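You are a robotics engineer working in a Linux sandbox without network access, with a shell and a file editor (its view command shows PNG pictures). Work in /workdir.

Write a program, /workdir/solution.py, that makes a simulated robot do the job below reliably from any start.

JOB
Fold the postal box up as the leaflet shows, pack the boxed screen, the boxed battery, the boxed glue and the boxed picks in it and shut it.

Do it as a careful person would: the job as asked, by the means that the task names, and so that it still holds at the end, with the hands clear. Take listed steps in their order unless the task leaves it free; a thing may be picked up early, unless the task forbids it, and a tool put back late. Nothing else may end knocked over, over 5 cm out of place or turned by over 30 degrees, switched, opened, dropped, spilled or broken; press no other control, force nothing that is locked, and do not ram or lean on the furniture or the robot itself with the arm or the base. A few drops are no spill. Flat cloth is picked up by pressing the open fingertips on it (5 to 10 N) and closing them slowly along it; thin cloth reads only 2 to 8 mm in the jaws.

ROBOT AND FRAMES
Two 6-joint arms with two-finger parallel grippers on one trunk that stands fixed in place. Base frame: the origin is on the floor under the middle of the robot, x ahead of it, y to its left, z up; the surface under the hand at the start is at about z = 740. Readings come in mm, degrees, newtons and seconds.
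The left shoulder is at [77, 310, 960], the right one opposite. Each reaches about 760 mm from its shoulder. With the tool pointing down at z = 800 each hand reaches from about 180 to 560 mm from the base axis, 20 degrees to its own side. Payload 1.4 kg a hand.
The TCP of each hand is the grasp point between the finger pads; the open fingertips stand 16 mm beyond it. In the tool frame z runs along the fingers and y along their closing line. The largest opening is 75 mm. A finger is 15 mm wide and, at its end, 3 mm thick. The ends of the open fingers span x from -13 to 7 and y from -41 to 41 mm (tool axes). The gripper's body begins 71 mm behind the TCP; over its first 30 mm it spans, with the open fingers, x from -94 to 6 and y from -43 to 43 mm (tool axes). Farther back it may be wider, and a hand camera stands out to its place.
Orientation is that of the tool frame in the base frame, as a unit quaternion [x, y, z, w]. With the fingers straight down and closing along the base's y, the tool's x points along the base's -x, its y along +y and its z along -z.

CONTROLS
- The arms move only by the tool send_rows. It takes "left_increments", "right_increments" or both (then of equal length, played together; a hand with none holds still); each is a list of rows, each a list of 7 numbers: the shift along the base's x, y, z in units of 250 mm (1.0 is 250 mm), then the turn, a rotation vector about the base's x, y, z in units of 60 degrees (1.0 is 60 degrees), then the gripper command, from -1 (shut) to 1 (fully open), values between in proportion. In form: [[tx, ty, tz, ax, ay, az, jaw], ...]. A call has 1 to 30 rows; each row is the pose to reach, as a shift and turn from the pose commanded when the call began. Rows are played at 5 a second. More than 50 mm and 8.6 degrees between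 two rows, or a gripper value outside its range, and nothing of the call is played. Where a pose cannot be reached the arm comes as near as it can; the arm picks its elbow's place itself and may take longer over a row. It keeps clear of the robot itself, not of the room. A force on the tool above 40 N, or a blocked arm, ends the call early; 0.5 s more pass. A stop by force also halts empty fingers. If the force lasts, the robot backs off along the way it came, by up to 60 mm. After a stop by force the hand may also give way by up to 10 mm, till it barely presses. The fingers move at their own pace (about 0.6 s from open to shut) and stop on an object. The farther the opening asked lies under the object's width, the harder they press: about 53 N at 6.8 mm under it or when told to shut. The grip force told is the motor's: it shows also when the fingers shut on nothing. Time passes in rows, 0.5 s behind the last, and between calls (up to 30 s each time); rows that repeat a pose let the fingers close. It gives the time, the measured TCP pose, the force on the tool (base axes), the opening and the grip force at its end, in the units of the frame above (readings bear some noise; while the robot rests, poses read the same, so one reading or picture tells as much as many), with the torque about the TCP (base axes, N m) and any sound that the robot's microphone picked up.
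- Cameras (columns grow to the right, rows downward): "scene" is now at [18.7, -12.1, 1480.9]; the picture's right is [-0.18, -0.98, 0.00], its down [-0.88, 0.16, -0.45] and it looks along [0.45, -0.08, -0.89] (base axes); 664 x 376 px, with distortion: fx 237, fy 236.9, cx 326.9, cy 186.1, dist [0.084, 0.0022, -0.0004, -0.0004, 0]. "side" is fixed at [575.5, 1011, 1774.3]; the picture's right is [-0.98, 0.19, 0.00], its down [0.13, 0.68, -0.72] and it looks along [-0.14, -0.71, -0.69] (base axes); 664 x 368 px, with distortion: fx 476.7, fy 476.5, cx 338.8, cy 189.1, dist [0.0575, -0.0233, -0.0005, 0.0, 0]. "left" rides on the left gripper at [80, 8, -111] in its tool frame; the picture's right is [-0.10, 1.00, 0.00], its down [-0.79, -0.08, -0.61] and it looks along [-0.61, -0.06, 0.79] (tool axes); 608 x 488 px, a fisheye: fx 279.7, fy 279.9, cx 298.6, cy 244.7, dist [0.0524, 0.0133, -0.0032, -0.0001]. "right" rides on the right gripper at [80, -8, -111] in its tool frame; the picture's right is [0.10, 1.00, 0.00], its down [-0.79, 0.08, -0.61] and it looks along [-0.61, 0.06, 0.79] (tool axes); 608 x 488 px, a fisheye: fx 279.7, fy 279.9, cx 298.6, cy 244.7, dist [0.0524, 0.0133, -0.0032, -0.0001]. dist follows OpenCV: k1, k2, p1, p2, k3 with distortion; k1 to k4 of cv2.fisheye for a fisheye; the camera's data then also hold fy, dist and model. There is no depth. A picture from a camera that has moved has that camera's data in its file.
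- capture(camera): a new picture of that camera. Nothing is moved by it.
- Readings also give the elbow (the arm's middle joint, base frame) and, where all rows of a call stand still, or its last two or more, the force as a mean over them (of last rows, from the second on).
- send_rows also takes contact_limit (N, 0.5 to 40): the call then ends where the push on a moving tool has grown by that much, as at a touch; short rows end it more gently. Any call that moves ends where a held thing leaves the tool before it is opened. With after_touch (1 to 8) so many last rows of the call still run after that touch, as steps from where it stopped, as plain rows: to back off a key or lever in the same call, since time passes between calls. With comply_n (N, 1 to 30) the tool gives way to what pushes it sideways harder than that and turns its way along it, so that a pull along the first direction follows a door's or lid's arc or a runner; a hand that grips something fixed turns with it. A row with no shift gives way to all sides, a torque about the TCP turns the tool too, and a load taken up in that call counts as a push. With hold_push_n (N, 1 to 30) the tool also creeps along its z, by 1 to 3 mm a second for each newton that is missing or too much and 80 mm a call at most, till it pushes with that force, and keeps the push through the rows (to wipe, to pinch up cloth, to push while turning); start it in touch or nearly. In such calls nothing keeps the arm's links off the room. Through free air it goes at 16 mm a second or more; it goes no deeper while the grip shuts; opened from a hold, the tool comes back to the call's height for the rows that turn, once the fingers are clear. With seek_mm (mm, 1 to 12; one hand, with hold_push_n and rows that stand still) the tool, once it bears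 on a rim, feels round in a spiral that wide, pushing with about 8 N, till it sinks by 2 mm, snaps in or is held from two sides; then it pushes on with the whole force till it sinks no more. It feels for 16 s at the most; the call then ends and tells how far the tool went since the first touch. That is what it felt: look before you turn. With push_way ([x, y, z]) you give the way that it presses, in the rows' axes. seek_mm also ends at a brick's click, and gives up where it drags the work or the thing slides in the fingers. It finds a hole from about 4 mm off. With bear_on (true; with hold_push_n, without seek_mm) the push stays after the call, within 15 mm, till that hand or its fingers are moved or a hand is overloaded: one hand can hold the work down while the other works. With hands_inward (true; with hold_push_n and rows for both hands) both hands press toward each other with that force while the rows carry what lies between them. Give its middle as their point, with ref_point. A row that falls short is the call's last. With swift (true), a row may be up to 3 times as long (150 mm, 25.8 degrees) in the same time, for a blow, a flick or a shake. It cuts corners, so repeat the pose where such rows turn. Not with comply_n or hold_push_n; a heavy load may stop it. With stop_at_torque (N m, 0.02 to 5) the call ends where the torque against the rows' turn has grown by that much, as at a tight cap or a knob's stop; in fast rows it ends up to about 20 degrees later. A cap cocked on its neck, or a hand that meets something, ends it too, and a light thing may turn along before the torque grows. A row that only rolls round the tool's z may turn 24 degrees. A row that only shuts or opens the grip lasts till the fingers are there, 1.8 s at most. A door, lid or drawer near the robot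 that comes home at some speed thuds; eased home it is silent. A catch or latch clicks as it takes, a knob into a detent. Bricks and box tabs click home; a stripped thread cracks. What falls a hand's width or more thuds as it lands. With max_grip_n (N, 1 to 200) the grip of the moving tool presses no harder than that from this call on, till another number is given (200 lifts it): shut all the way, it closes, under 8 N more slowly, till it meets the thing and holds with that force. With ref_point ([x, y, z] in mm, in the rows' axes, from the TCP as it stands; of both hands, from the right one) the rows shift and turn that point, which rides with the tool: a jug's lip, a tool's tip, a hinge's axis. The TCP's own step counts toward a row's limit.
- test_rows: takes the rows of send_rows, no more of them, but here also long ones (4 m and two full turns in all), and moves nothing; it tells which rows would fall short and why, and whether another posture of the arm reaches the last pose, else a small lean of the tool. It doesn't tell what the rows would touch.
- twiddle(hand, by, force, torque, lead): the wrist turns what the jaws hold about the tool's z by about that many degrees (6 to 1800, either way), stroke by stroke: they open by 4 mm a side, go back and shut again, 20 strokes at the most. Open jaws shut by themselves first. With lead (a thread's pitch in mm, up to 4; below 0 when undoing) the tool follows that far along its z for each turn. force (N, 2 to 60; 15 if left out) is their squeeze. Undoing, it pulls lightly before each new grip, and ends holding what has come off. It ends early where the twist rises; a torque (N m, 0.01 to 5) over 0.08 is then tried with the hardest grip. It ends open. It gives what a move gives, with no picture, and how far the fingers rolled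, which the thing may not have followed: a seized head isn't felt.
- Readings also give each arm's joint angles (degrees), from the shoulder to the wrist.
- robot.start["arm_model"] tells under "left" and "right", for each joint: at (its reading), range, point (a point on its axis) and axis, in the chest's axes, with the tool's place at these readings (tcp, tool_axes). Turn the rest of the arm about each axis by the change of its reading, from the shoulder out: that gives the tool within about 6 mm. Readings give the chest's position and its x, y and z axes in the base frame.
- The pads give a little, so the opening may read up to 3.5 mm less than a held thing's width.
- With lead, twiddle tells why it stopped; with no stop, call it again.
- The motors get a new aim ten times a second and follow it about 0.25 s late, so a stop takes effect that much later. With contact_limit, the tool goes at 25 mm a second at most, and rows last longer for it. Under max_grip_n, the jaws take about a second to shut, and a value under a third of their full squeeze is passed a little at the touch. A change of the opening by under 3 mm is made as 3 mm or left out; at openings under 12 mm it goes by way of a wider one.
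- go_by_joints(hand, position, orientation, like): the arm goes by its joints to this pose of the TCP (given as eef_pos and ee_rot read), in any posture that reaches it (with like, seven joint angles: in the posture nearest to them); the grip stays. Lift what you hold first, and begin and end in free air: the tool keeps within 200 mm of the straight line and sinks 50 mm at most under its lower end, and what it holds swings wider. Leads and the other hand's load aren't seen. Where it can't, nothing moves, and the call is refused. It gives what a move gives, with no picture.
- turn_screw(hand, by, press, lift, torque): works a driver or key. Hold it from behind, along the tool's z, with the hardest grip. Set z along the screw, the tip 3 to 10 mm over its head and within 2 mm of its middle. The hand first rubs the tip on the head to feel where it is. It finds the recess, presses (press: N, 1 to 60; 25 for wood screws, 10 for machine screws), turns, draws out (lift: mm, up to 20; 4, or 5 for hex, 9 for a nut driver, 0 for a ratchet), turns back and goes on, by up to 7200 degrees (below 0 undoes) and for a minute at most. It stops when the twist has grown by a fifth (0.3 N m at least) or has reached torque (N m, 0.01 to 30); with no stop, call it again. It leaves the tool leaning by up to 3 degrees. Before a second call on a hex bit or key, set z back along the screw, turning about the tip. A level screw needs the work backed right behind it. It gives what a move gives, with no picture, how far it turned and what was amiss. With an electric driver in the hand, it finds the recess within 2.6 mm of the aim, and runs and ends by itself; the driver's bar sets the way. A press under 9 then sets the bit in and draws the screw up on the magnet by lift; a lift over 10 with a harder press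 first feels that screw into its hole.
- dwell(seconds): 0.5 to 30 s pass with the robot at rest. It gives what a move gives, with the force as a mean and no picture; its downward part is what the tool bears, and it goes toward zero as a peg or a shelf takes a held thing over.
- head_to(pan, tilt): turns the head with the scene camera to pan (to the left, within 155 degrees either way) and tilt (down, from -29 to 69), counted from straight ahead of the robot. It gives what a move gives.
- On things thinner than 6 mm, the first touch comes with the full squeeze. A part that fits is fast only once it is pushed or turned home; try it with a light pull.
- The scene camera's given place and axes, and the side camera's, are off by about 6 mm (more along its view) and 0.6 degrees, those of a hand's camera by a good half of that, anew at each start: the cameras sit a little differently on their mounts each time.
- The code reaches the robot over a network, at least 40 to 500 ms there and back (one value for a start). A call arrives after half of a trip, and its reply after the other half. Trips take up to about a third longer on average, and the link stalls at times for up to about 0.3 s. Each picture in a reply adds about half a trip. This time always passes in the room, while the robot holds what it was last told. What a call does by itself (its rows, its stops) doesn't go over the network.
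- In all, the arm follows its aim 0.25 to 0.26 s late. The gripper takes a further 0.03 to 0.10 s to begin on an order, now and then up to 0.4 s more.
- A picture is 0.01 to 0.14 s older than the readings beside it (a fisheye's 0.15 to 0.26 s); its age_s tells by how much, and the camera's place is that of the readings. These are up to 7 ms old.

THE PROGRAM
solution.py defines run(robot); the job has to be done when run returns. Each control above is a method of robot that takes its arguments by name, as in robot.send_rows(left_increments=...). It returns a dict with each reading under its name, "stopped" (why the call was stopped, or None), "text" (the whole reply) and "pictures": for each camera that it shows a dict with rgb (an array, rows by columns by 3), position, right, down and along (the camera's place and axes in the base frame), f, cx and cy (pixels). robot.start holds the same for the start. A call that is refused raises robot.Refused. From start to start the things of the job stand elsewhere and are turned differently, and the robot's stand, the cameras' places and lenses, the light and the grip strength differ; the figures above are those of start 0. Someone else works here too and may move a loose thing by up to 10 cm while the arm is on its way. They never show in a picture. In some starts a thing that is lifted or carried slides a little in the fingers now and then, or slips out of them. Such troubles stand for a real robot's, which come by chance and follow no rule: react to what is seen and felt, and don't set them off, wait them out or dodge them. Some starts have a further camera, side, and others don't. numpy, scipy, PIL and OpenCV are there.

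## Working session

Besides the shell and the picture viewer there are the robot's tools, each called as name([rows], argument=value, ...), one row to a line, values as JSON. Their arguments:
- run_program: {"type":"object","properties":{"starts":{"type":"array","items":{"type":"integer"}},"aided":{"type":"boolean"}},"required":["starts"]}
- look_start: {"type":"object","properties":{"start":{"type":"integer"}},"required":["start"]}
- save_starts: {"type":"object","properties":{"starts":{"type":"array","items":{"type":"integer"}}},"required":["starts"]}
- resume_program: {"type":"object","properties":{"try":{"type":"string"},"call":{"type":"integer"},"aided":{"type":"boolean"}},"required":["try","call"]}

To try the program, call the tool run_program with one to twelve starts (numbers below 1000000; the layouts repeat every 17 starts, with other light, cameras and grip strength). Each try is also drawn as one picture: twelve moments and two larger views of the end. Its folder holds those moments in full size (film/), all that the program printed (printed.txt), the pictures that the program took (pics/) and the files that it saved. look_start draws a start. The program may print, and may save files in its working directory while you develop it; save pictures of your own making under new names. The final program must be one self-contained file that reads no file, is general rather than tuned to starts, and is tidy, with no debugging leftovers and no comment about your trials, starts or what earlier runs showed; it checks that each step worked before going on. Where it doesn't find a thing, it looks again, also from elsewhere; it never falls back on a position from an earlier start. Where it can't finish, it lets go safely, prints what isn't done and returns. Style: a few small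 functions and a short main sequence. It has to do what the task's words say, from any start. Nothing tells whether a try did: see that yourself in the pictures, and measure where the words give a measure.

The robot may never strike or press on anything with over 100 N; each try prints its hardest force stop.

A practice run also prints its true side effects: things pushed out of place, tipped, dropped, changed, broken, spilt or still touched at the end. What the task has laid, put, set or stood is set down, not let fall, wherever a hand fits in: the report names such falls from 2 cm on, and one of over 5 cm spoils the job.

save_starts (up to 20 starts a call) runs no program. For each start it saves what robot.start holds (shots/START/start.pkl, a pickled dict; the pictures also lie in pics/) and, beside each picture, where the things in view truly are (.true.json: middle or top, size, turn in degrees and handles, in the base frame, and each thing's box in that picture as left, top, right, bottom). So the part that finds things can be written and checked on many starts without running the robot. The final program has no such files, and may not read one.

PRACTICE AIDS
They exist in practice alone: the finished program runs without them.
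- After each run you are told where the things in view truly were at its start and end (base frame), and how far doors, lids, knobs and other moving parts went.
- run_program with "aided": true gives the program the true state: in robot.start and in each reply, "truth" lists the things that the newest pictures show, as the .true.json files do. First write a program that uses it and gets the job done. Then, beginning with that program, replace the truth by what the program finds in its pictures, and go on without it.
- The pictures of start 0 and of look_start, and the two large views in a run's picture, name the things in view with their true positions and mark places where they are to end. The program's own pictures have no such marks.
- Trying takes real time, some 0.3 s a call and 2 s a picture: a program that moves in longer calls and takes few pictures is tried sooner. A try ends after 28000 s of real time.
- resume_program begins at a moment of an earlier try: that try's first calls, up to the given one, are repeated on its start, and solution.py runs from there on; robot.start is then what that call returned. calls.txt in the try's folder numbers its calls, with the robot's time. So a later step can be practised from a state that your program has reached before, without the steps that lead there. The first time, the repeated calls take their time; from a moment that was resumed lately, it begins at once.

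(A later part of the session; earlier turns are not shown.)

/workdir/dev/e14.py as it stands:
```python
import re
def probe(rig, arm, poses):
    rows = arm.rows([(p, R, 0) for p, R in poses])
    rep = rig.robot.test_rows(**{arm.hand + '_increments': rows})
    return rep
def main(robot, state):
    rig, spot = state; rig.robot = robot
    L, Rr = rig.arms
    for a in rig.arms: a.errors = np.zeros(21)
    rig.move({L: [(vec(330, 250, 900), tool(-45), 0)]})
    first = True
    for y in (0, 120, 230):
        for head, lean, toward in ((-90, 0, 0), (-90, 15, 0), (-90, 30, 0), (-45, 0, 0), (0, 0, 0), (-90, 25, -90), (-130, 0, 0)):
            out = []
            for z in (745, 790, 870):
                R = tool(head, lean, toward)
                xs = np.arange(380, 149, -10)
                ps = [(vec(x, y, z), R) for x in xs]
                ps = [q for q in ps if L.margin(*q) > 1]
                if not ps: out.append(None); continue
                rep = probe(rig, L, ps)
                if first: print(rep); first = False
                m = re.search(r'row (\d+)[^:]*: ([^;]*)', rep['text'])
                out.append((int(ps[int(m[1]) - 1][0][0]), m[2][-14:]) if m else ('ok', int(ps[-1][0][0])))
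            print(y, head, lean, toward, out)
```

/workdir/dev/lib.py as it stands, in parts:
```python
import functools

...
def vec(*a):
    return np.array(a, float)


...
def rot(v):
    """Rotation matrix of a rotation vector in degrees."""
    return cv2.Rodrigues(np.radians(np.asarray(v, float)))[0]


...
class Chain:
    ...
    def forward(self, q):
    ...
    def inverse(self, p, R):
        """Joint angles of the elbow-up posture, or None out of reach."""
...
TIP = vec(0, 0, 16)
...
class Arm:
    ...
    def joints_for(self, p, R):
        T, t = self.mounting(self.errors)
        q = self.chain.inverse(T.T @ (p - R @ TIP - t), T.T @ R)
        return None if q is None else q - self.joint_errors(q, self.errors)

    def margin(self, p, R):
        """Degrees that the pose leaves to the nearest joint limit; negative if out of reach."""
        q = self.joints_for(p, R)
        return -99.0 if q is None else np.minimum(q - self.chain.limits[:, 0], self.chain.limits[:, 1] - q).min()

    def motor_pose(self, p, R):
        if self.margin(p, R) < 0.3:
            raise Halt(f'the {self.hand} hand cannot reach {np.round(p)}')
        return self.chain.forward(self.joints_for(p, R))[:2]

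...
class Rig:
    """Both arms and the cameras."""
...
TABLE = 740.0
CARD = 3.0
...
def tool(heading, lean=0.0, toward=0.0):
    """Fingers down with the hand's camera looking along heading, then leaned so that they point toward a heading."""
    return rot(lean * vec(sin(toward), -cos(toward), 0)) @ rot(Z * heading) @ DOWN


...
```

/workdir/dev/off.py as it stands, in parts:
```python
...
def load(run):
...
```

```bash
cd /workdir/dev && cat > p_box.py <<'EOF'


# ---------------------------------------------------------------- the box

def panels():
    """Each panel's parent, its outward way, its crease's distance from the floor's middle and its outline, lying flat."""
    whole = lambda half: [(-u, v) for u, v in half[::-1]] + half
    found = {'floor': (None, None, 0, whole([(101.3, -81.3), (101.3, 81.3)])),
             'front': ('floor', -Y, 81.3, whole([(101, -81.3), (101, -129)])),
             'top': ('front', -Y, 129, whole([(99.2, -129), (99, -136)])),
             'inner': ('top', -Y, 136, whole([(99, -136), (96, -182.5)])),
             'back': ('floor', Y, 81.3, whole([(101, 81.3), (101, 130)])),
             'lid': ('back', Y, 130, whole([(97, 130), (97, 283)])),
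             'flap': ('lid', Y, 283, whole([(93.6, 283), (81.3, 324)]))}
    for s, name in ((-1, 'near '), (1, 'far ')):
        own = lambda shape: [(s * u, v) for u, v in shape]
        found[name + 'side'] = 'floor', s * X, 101.3, own([(101.3, -79), (150, -79), (150, 78), (101.3, 78)])
        found[name + 'front ear'] = name + 'side', -Y, 79, own([(103, -79), (103, -138), (138, -138), (147.7, -119), (148.2, -79)])
        found[name + 'back ear'] = name + 'side', Y, 78, own([(103, 78), (103, 134), (138.4, 134), (148.2, 115.5), (148.2, 78)])
        found[name + 'wing'] = 'lid', s * X, 97, own([(97, 135.5), (110, 140), (120.7, 150.2), (130, 164.5), (138.1, 182), (138.1, 262), (97, 277.5)])
    return found


PANELS = panels()


class Box:
    """Where the box lies and how it is folded. Its frame has u away from the robot, v toward the lid and z up."""

    def __init__(self, spot):
        self.side = 1 if abs(spot[2]) > 90 else -1
        self.origin = vec(spot[0], spot[1], TABLE)
        self.axes = rot(Z * (spot[2] + 90 * (1 + self.side))) * [1, -self.side, 1]
        self.angles = dict.fromkeys(PANELS, 0.0)

    def at(self, *p):
        return self.origin + np.reshape(p, (-1, 3) if np.ndim(p[0]) > 1 else 3) @ self.axes.T

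    def pose(self, p, R):
        """A hand's pose in the box's frame as one in the base frame."""
        return self.at(p), self.axes @ R * [1, -self.side, 1]

    def local(self, p):
        return (p - self.origin) @ self.axes

    def folding(self, name, **angles):
        """Turn and shift that take a panel from the flat blank to its place in the box's frame."""
        parent, out, distance, _ = PANELS[name]
        if not parent:
            return np.eye(3), np.zeros(3)
        R, t = self.folding(parent, **angles)
        Q, crease = rot(np.cross(out, Z) * angles.get(name, self.angles[name])), out * distance + Z * CARD / 2
        return R @ Q, t + R @ (crease - Q @ crease)

    def on(self, name, p, **angles):
        R, t = self.folding(name, **angles)
        return np.asarray(p, float) @ R.T + t

    def shifted(self, x):
        other = copy.copy(self)
        other.origin, other.axes = self.origin + x[:3], rot(x[3:]) @ self.axes
        return other
EOF
sed -i 's/^import functools/import copy\nimport functools/' p_kin.py
echo "p_kin.py p_arm.py p_blank.py p_box.py" > PARTS
cat >> d_dev.py <<'EOF'


def _box(lo, hi, n=(5, 5, 3)):
    return np.stack(np.meshgrid(*[np.linspace(a, b, k) for a, b, k in zip(lo, hi, n)]), -1).reshape(-1, 3)
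def hand_cloud(opening):
    f = [(x, s * (opening / 2 + t), -d) for d, t, x0 in ((0, 1.5, -5), (20, 6, -22), (40, 16, -39), (62, 28, -57)) for x in (x0, (x0 + 6) / 2, 6) for s in (-1, 1)]
    f = np.array(f, float); f[:, 1] = f[:, 1].clip(-55, 55)
    return np.vstack([f, _box((-94, -50, -117), (6, 50, -87), (7, 7, 3)), _box((-79, -35, -215), (-9, 35, -117), (4, 4, 6)), _box((68, -22, -148), (105, 22, -112), (3, 3, 3)), _box((6, -8, -130), (70, 8, -115), (4, 2, 2))])
def arm_cloud(arm, p, R, opening):
    """p, R: motor TCP pose."""
    q = arm.chain.inverse(p, R)
    if q is None: return p[None], -99
    pts = arm.chain.forward(q)[2]
    fore = pts[2] + np.linspace(0.3, 1, 6)[:, None] * (pts[3] - pts[2])
    fore = (fore[:, None] + 35 * np.vstack([np.eye(3), -np.eye(3)])).reshape(-1, 3)
    return np.vstack([hand_cloud(opening) @ R.T + p + R @ TIP, fore]), np.minimum(q - arm.chain.limits[:, 0], arm.chain.limits[:, 1] - q).min()
_play = Rig.play
def play(self, tracks, options):
    from scipy.spatial import cKDTree
    worst = [999, 999, 999]
    n = len(next(iter(tracks.values())))
    for k in sorted({*range(0, n, 2), n - 1}):
        cl = []
        for a in self.arms:
            c, m = arm_cloud(a, *(a.motor_pose(*tracks[a][k][:2]) if a in tracks else a.aim), a.opening); cl.append(c)
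            if a in tracks:
                d = np.maximum(c - [150, 999, 855], [0, -999, 770] - c).clip(0)
                worst[1], worst[2] = min(worst[1], np.linalg.norm(d, axis=1).min()), min(worst[2], m)
        worst[0] = min(worst[0], cKDTree(cl[0]).query(cl[1])[0].min())
    if worst[0] < 35 or worst[1] < 20 or worst[2] < 6: print(f'   [{self.robot.n + 1}] TIGHT hands {worst[0]:.0f} platform {worst[1]:.0f} joints {worst[2]:.0f}')
    return _play(self, tracks, options)
Rig.play = play

class Dry:
    """A robot that just goes where it is told."""
    Refused = ZeroDivisionError
    def __init__(self, start): self.start, self.n, self.rig = start, 0, None
EOF
cat > reach0.py <<'EOF'
from lib import *
import lib
st = pickle.load(open('/workdir/shots/3/start.pkl','rb'))
class R: start = st
rig = Rig(R); F,B = rig.left, rig.right
box = Box(vec(392,0,180))
def m(arm,p,R): 
    q=arm.joints_for(*box.pose(p,R)); return None if q is None else (round(arm.margin(*box.pose(p,R))), np.round(q))
for lean in (0,10,20,30):
    print('far push', lean, m(F, vec(122,-50,2), rot(Y*5)@tool(90,lean,90)), 'pinch', m(F, vec(126,-50,2), tool(90,lean,90)))
    print('near roll', lean, [m(F, vec(-120,-50,15), rot(Y*ph)@tool(90,lean,90)) for ph in (0,35,45)])
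EOF
python3 build.py e14.py && python3 reach0.py
```

```text
far push 0 None pinch None
near roll 0 [(53, array([ 54.,  35., 109.,  35.,  90., -36.])), (14, array([ 43.,  59.,  74.,  74.,  67., -53.])), (0, array([ 41.,  69.,  60.,  88.,  62., -59.]))]
far push 10 None pinch (25, array([ 30.,  72.,  40.,  63.,  81., -60.]))
near roll 10 [(56, array([ 51.,  28., 119.,  24.,  84., -39.])), (23, array([ 39.,  53.,  84.,  65.,  60., -53.])), (9, array([ 37.,  63.,  71.,  79.,  56., -59.]))]
far push 20 (27, array([ 26.,  70.,  44.,  61.,  70., -62.])) pinch (38, array([ 27.,  64.,  56.,  50.,  72., -62.]))
near roll 20 [(47, array([ 47.,  23., 128.,  13.,  76., -41.])), (33, array([ 36.,  48.,  94.,  55.,  54., -54.])), (19, array([ 34.,  58.,  81.,  69.,  49., -59.]))]
far push 30 (38, array([ 23.,  64.,  57.,  50.,  60., -64.])) pinch (47, array([ 23.,  60.,  66.,  41.,  63., -64.]))
near roll 30 [(38, array([ 43.,  20., 137.,   1.,  68., -43.])), (43, array([ 32.,  44., 103.,  45.,  46., -53.])), (28, array([ 30.,  53.,  91.,  60.,  42., -58.]))]
```

```bash
cd /workdir; ls; ls dev; wc -l dev/*.py
```

```text
dev
pics
runs
shots
solution.py
start0
PARTS
base0.py
build.py
cam0.py
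d_dev.py
devbot.py
e1.py
e10.py
e11.py
e12.py
e13.py
e14.py
e2.py
e3.py
e4.py
e5.py
e6.py
e7.py
e8.py
e9.py
errm.py
errm2.py
errm3.py
fit0.py
kin0.py
kp0.py
lg
lib.py
mont.py
off.py
p_arm.py
p_blank.py
p_box.py
p_kin.py
reach0.py
tips0.py
vw.py
    39 dev/base0.py
    14 dev/build.py
    25 dev/cam0.py
   148 dev/d_dev.py
    40 dev/devbot.py
    18 dev/e1.py
    37 dev/e10.py
    48 dev/e11.py
    27 dev/e12.py
    27 dev/e13.py
    25 dev/e14.py
    32 dev/e2.py
    26 dev/e3.py
    19 dev/e4.py
    30 dev/e5.py
    27 dev/e6.py
    29 dev/e7.py
    32 dev/e8.py
    25 dev/e9.py
    36 dev/errm.py
    27 dev/errm2.py
    31 dev/errm3.py
    73 dev/fit0.py
    32 dev/kin0.py
    13 dev/kp0.py
   698 dev/lib.py
    14 dev/mont.py
    19 dev/off.py
   210 dev/p_arm.py
   181 dev/p_blank.py
    62 dev/p_box.py
    97 dev/p_kin.py
    11 dev/reach0.py
    25 dev/tips0.py
    23 dev/vw.py
  2220 total
```

```bash
cd /workdir/dev; cat p_kin.py p_arm.py
```

```text
import copy
import functools

import numpy as np
import cv2
from scipy.optimize import least_squares
from scipy.spatial.transform import Rotation

# ---------------------------------------------------------------- geometry

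X, Y, Z = np.eye(3)
DOWN = np.diag([-1.0, 1.0, -1.0])
HANDS = ('left', 'right')


def vec(*a):
    return np.array(a, float)


def unit(v):
    return v / np.linalg.norm(v)


def sin(a):
    return np.sin(np.radians(a))


def cos(a):
    return np.cos(np.radians(a))


def angle(y, x):
    return np.degrees(np.arctan2(y, x))


def wrap(a):
    return (a + 180) % 360 - 180


def rot(v):
    """Rotation matrix of a rotation vector in degrees."""
    return cv2.Rodrigues(np.radians(np.asarray(v, float)))[0]


def rotvec(R):
    return Rotation.from_matrix(R).as_rotvec(degrees=True)


class Chain:
    """Forward and inverse kinematics of one arm, from the robot's own arm model."""
    JOINTS = [0, 1, 3, 4, 5, 6]
    HOME = vec(0, 0, 90, 90, 90, 0)

    def __init__(self, start, hand):
        m = start['arm_model'][hand]
        C, o = np.array(start['chest axes']).T, np.array(start['chest position'])
        self.at = np.array(m['at'])[self.JOINTS]
        self.limits = np.array(m['range'])[self.JOINTS]
        self.points = np.array(m['point'])[self.JOINTS] @ C.T + o
        self.axes = np.array([unit(C @ m['axis'][j]) for j in self.JOINTS])
        self.tcp = C @ m['tcp'] + o
        self.tool = rot(rotvec(C @ np.array(m['tool_axes']).T))
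        self.tcp, self.tool, self.points, self.axes = self.forward(self.HOME)
        self.at = self.HOME

    def forward(self, q):
        R, t, points, axes = np.eye(3), np.zeros(3), [], []
        for a, c, d in zip(self.axes, self.points, q - self.at):
            points.append(R @ c + t)
            axes.append(R @ a)
            Q = rot(a * d)
            t, R = t + R @ (c - Q @ c), R @ Q
        return R @ self.tcp + t, R @ self.tool, np.array(points), np.array(axes)

    def inverse(self, p, R):
        """Joint angles of the elbow-up posture, or None out of reach."""
        base, shoulder, elbow, wrist, bend = self.points[:5]
        knot = vec(wrist[0], wrist[1], bend[2])
        w = p + R @ self.tool.T @ (knot - self.tcp) - base
        azimuth = angle(w[1], w[0])
        R = rot(-Z * azimuth) @ R
        pitch = angle(-R[2, 2], R[0, 2])
        side = np.degrees(np.arcsin(np.clip(R[1, 2], -1, 1)))
        rest = (rot(Y * (pitch - 90)) @ rot(X * side) @ DOWN).T @ R
        link = wrist[2] - bend[2]
        r = np.hypot(w[0], w[1]) - link * cos(pitch) - (shoulder - base)[0]
        z = w[2] + link * sin(pitch) - (shoulder - base)[2]
        upper, fore = (elbow - shoulder)[2], np.hypot(*(wrist - elbow)[[0, 2]])
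        c = (r * r + z * z - upper ** 2 - fore ** 2) / (2 * upper * fore)
        if abs(c) > 0.985:
            return None
        knee = np.degrees(np.arccos(c))
        lift = angle(r, z) - angle(fore * sin(knee), upper + fore * c)
        knee += angle(*(wrist - elbow)[[2, 0]])
        signs = np.sign([self.axes[0, 2], 1, 1, 1, self.axes[4, 0], -self.axes[5, 2]])
        turn = vec(azimuth, lift, knee - 90, pitch - lift - knee, side, angle(rest[1, 0], rest[0, 0]))
        return self.HOME + signs * turn


# ---------------------------------------------------------------- the arms

TIP = vec(0, 0, 16)
WRIST = vec(-44, 0, -166.3)


class Halt(Exception):
    """The job can't go on."""


class Arm:
    """One arm. Its poses are those of the fingertips, with the arm's estimated errors taken out."""
    # joint zeros (6), give under the arm's weight (4), camera shift (3) and turn (3), base shift (3) and tilt (2)
    PRIOR = np.r_[np.zeros(6), 0.05, 0.05, 0.5, 0.5, np.zeros(11)]
    SPREAD = np.r_[[2.0] * 6, 0.02, 0.02, 0.15, 0.15, [3.0] * 3, [0.35] * 3, [6.0] * 3, 1, 1]
    STIFFNESS = vec(200, 320, 250, 15, 15, 10)

    def __init__(self, start, hand):
        self.hand, self.side = hand, 1 if hand == 'left' else -1
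        self.chain = Chain(start, hand)
        self.errors = self.PRIOR.copy()
        self.opening = 75.0
        self.read(start)
        self.aim = self.motors

    def read(self, reply):
        h = self.hand
        self.motors = np.array(reply[h + '_eef_pos']), Rotation.from_quat(reply[h + '_ee_rot']).as_matrix()
        self.joints = np.array(reply[h + '_joint angles'])[Chain.JOINTS]
        self.force = np.array(reply[h + '_contact_force'])
        self.width = reply[h + '_width']

    def weight_torques(self, q):
        p, R, points, axes = self.chain.forward(q)
        wrist = p + R @ WRIST
        masses = [(1, (points[1] + points[2]) / 2, 1.4), (2, (points[2] + points[3]) / 2, 1.0),
                  (3, (points[3] + wrist) / 2, 0.45), (4, wrist + 20 * R[:, 2], 0.4), (5, wrist + 80 * R[:, 2], 0.7)]
        lever = [sum(m * (c - points[j]) for k, c, m in masses if k >= j) for j in range(6)]
        return (np.cross(lever, -0.00981 * Z) * axes).sum(1)

    def joint_errors(self, q, errors):
        return errors[:6] + np.r_[0, errors[6:10], 0] * self.weight_torques(q)

    def mounting(self, errors):
        """How the arm's base truly stands: a turn and a shift."""
        T, base = rot([errors[19], errors[20], 0]), self.chain.points[0]
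        return T, base - T @ base + errors[16:19]

    def true_pose(self, motors, q, errors=None):
        errors = self.errors if errors is None else errors
        p0, R0 = self.chain.forward(q)[:2]
        p1, R1 = self.chain.forward(q + self.joint_errors(q, errors))[:2]
        R, (T, t) = R1 @ R0.T @ motors[1], self.mounting(errors)
        return T @ (motors[0] + p1 - p0 + R @ TIP) + t, T @ R

    @property
    def pose(self):
        return self.true_pose(self.motors, self.joints)

    @property
    def goal(self):
        """The pose last asked for."""
        q = self.chain.inverse(*self.aim)
        return self.true_pose(self.aim, self.joints if q is None else q)

    def joints_for(self, p, R):
        T, t = self.mounting(self.errors)
        q = self.chain.inverse(T.T @ (p - R @ TIP - t), T.T @ R)
        return None if q is None else q - self.joint_errors(q, self.errors)

    def margin(self, p, R):
        """Degrees that the pose leaves to the nearest joint limit; negative if out of reach."""
        q = self.joints_for(p, R)
        return -99.0 if q is None else np.minimum(q - self.chain.limits[:, 0], self.chain.limits[:, 1] - q).min()

    def motor_pose(self, p, R):
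        if self.margin(p, R) < 0.3:
            raise Halt(f'the {self.hand} hand cannot reach {np.round(p)}')
        return self.chain.forward(self.joints_for(p, R))[:2]

    def pressing(self, p, R, force, at=None):
        """The pose to ask for so that the soft joints press with a force at a pose."""
        at = p if at is None else at
        q = self.chain.inverse(*self.motor_pose(p, R))
        points, axes = self.chain.forward(q)[2:]
        q = q + np.degrees((np.cross((at - points) / 1000, force) * axes).sum(1) / self.STIFFNESS)
        return self.true_pose(self.chain.forward(q)[:2], q)

    def rows(self, poses):
        rows, (p0, R0) = [], self.aim
        for p, R, opening in poses:
            p, R = self.motor_pose(p, R)
            rows.append([float(v) for v in np.r_[(p - p0) / 250, rotvec(R @ R0.T) / 60, opening / 37.5 - 1]])
        return rows


def blend(a, b, t):
    return a[0] + (b[0] - a[0]) * t, rot(rotvec(b[1] @ a[1].T) * t) @ a[1]


class Rig:
    """Both arms and the cameras."""

    def __init__(self, robot):
        self.robot = robot
        self.left, self.right = self.arms = [Arm(robot.start, h) for h in HANDS]
        self.scene_errors = np.zeros(6)

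    def take(self, reply):
        for arm in self.arms:
            arm.read(reply)
        return reply

    def move(self, ways, step=35.0, rest=0, **options):
        """Lead each arm in ways through its list of (place, turn[, opening]); return why it stopped early, if so."""
        tracks = {arm: [] for arm in ways}
        at = {arm: arm.goal for arm in ways}
        for k in range(max(map(len, ways.values()))):
            to = {arm: way[min(k, len(way) - 1)] for arm, way in ways.items()}
            turns = {a: np.linalg.norm(rotvec(to[a][1] @ at[a][1].T)) for a in ways}
            n = max(max(np.linalg.norm(to[a][0] - at[a][0]) / step, turns[a] / min(7.5, step)) for a in ways)
            n = max(1, int(np.ceil(n)))
            for arm in ways:
                was = arm.opening
                arm.opening = to[arm][2] if len(to[arm]) > 2 else was
                tracks[arm] += [(*blend(at[arm], to[arm], i / n), was + (arm.opening - was) * i / n)
                                for i in range(1, n + 1)]
            at = to
        tracks = {arm: t + t[-1:] * rest for arm, t in tracks.items()}
        total = len(tracks[next(iter(ways))])
        size = int(np.ceil(total / np.ceil(total / 30)))
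        for k in range(0, total, size):
            stopped = self.play({arm: t[k:k + size] for arm, t in tracks.items()}, options)
            if stopped:
                return stopped
        return None

    def play(self, tracks, options):
        rows = {arm.hand + '_increments': arm.rows(t) for arm, t in tracks.items()}
        reply = self.take(self.robot.send_rows(**rows, **options))
        short = any('out of reach' in key for key in reply)
        for arm in self.arms:
            if reply['stopped'] or short:
                arm.aim = arm.motors
            elif arm in tracks:
                arm.aim = arm.motor_pose(*tracks[arm][-1][:2])
        if short:
            raise Halt('an arm is in the way of the robot itself')
        return reply['stopped']

    def settle(self, arm, p, R, within=1.0, tries=3):
        """Bring the hand to a pose in free air, making up for what its joints' friction leaves."""
        self.move({arm: [(p, R)]})
        for _ in range(tries):
            miss = p - arm.pose[0]
            if np.linalg.norm(miss) < within:
                break
            self.move({arm: [(arm.goal[0] + 0.8 * miss, R)]})

    def look(self, arm=None):
        name = arm.hand if arm else 'scene'
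        return View(self.robot.capture(camera=name)['pictures'][name], self, arm)


# ---------------------------------------------------------------- the cameras

class View:
    """A picture with its camera's place."""

    def __init__(self, picture, rig, arm):
        self.data, self.rgb, self.arm = picture, picture['rgb'], arm
        self.given = np.array(picture['position']), np.array([picture[k] for k in ('right', 'down', 'along')]).T
        if arm:
            self.motors, self.joints, self.width = arm.motors, arm.joints, arm.width
        self.place, self.axes = self.camera(arm.errors if arm else rig.scene_errors)

    def camera(self, errors):
        place, axes = self.given
        if not self.arm:
            return place + errors[:3], rot(errors[3:]) @ axes
        p0, R0 = self.motors
        p, R = self.arm.true_pose(self.motors, self.joints, errors)
        return p + R @ (R0.T @ (place - p0) - TIP + errors[10:13]), R @ rot(errors[13:16]) @ R0.T @ axes

    def project(self, points, camera=None):
        place, axes = camera or (self.place, self.axes)
        x, y, z = np.moveaxis((points - place) @ axes, -1, 0)
        c, k = self.data, self.data['dist']
        if c['model'] == 'fisheye':
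            r = np.hypot(x, y) + 1e-9
            t = np.arctan2(r, z)
            s = t * np.polyval([k[3], k[2], k[1], k[0], 1], t * t) / r
            u, v = x * s, y * s
        else:
            x, y = x / z, y / z
            r2 = x * x + y * y
            s = np.polyval([k[4], k[1], k[0], 1], r2)
            u = x * s + 2 * k[2] * x * y + k[3] * (r2 + 2 * x * x)
            v = y * s + 2 * k[3] * x * y + k[2] * (r2 + 2 * y * y)
        return np.stack([c['cx'] + c['f'] * u, c['cy'] + c['fy'] * v], -1)

    def sample(self, image, points):
        uv = self.project(points).astype(np.float32)
        return cv2.remap(image, uv[..., 0], uv[..., 1], cv2.INTER_LINEAR)

    def from_above(self, x, y, z):
        """The picture laid onto the level plane z, with rows along x and columns along y."""
        return self.sample(self.rgb, np.stack(np.broadcast_arrays(x[:, None], y[None], z), -1)).astype(np.float32)
```

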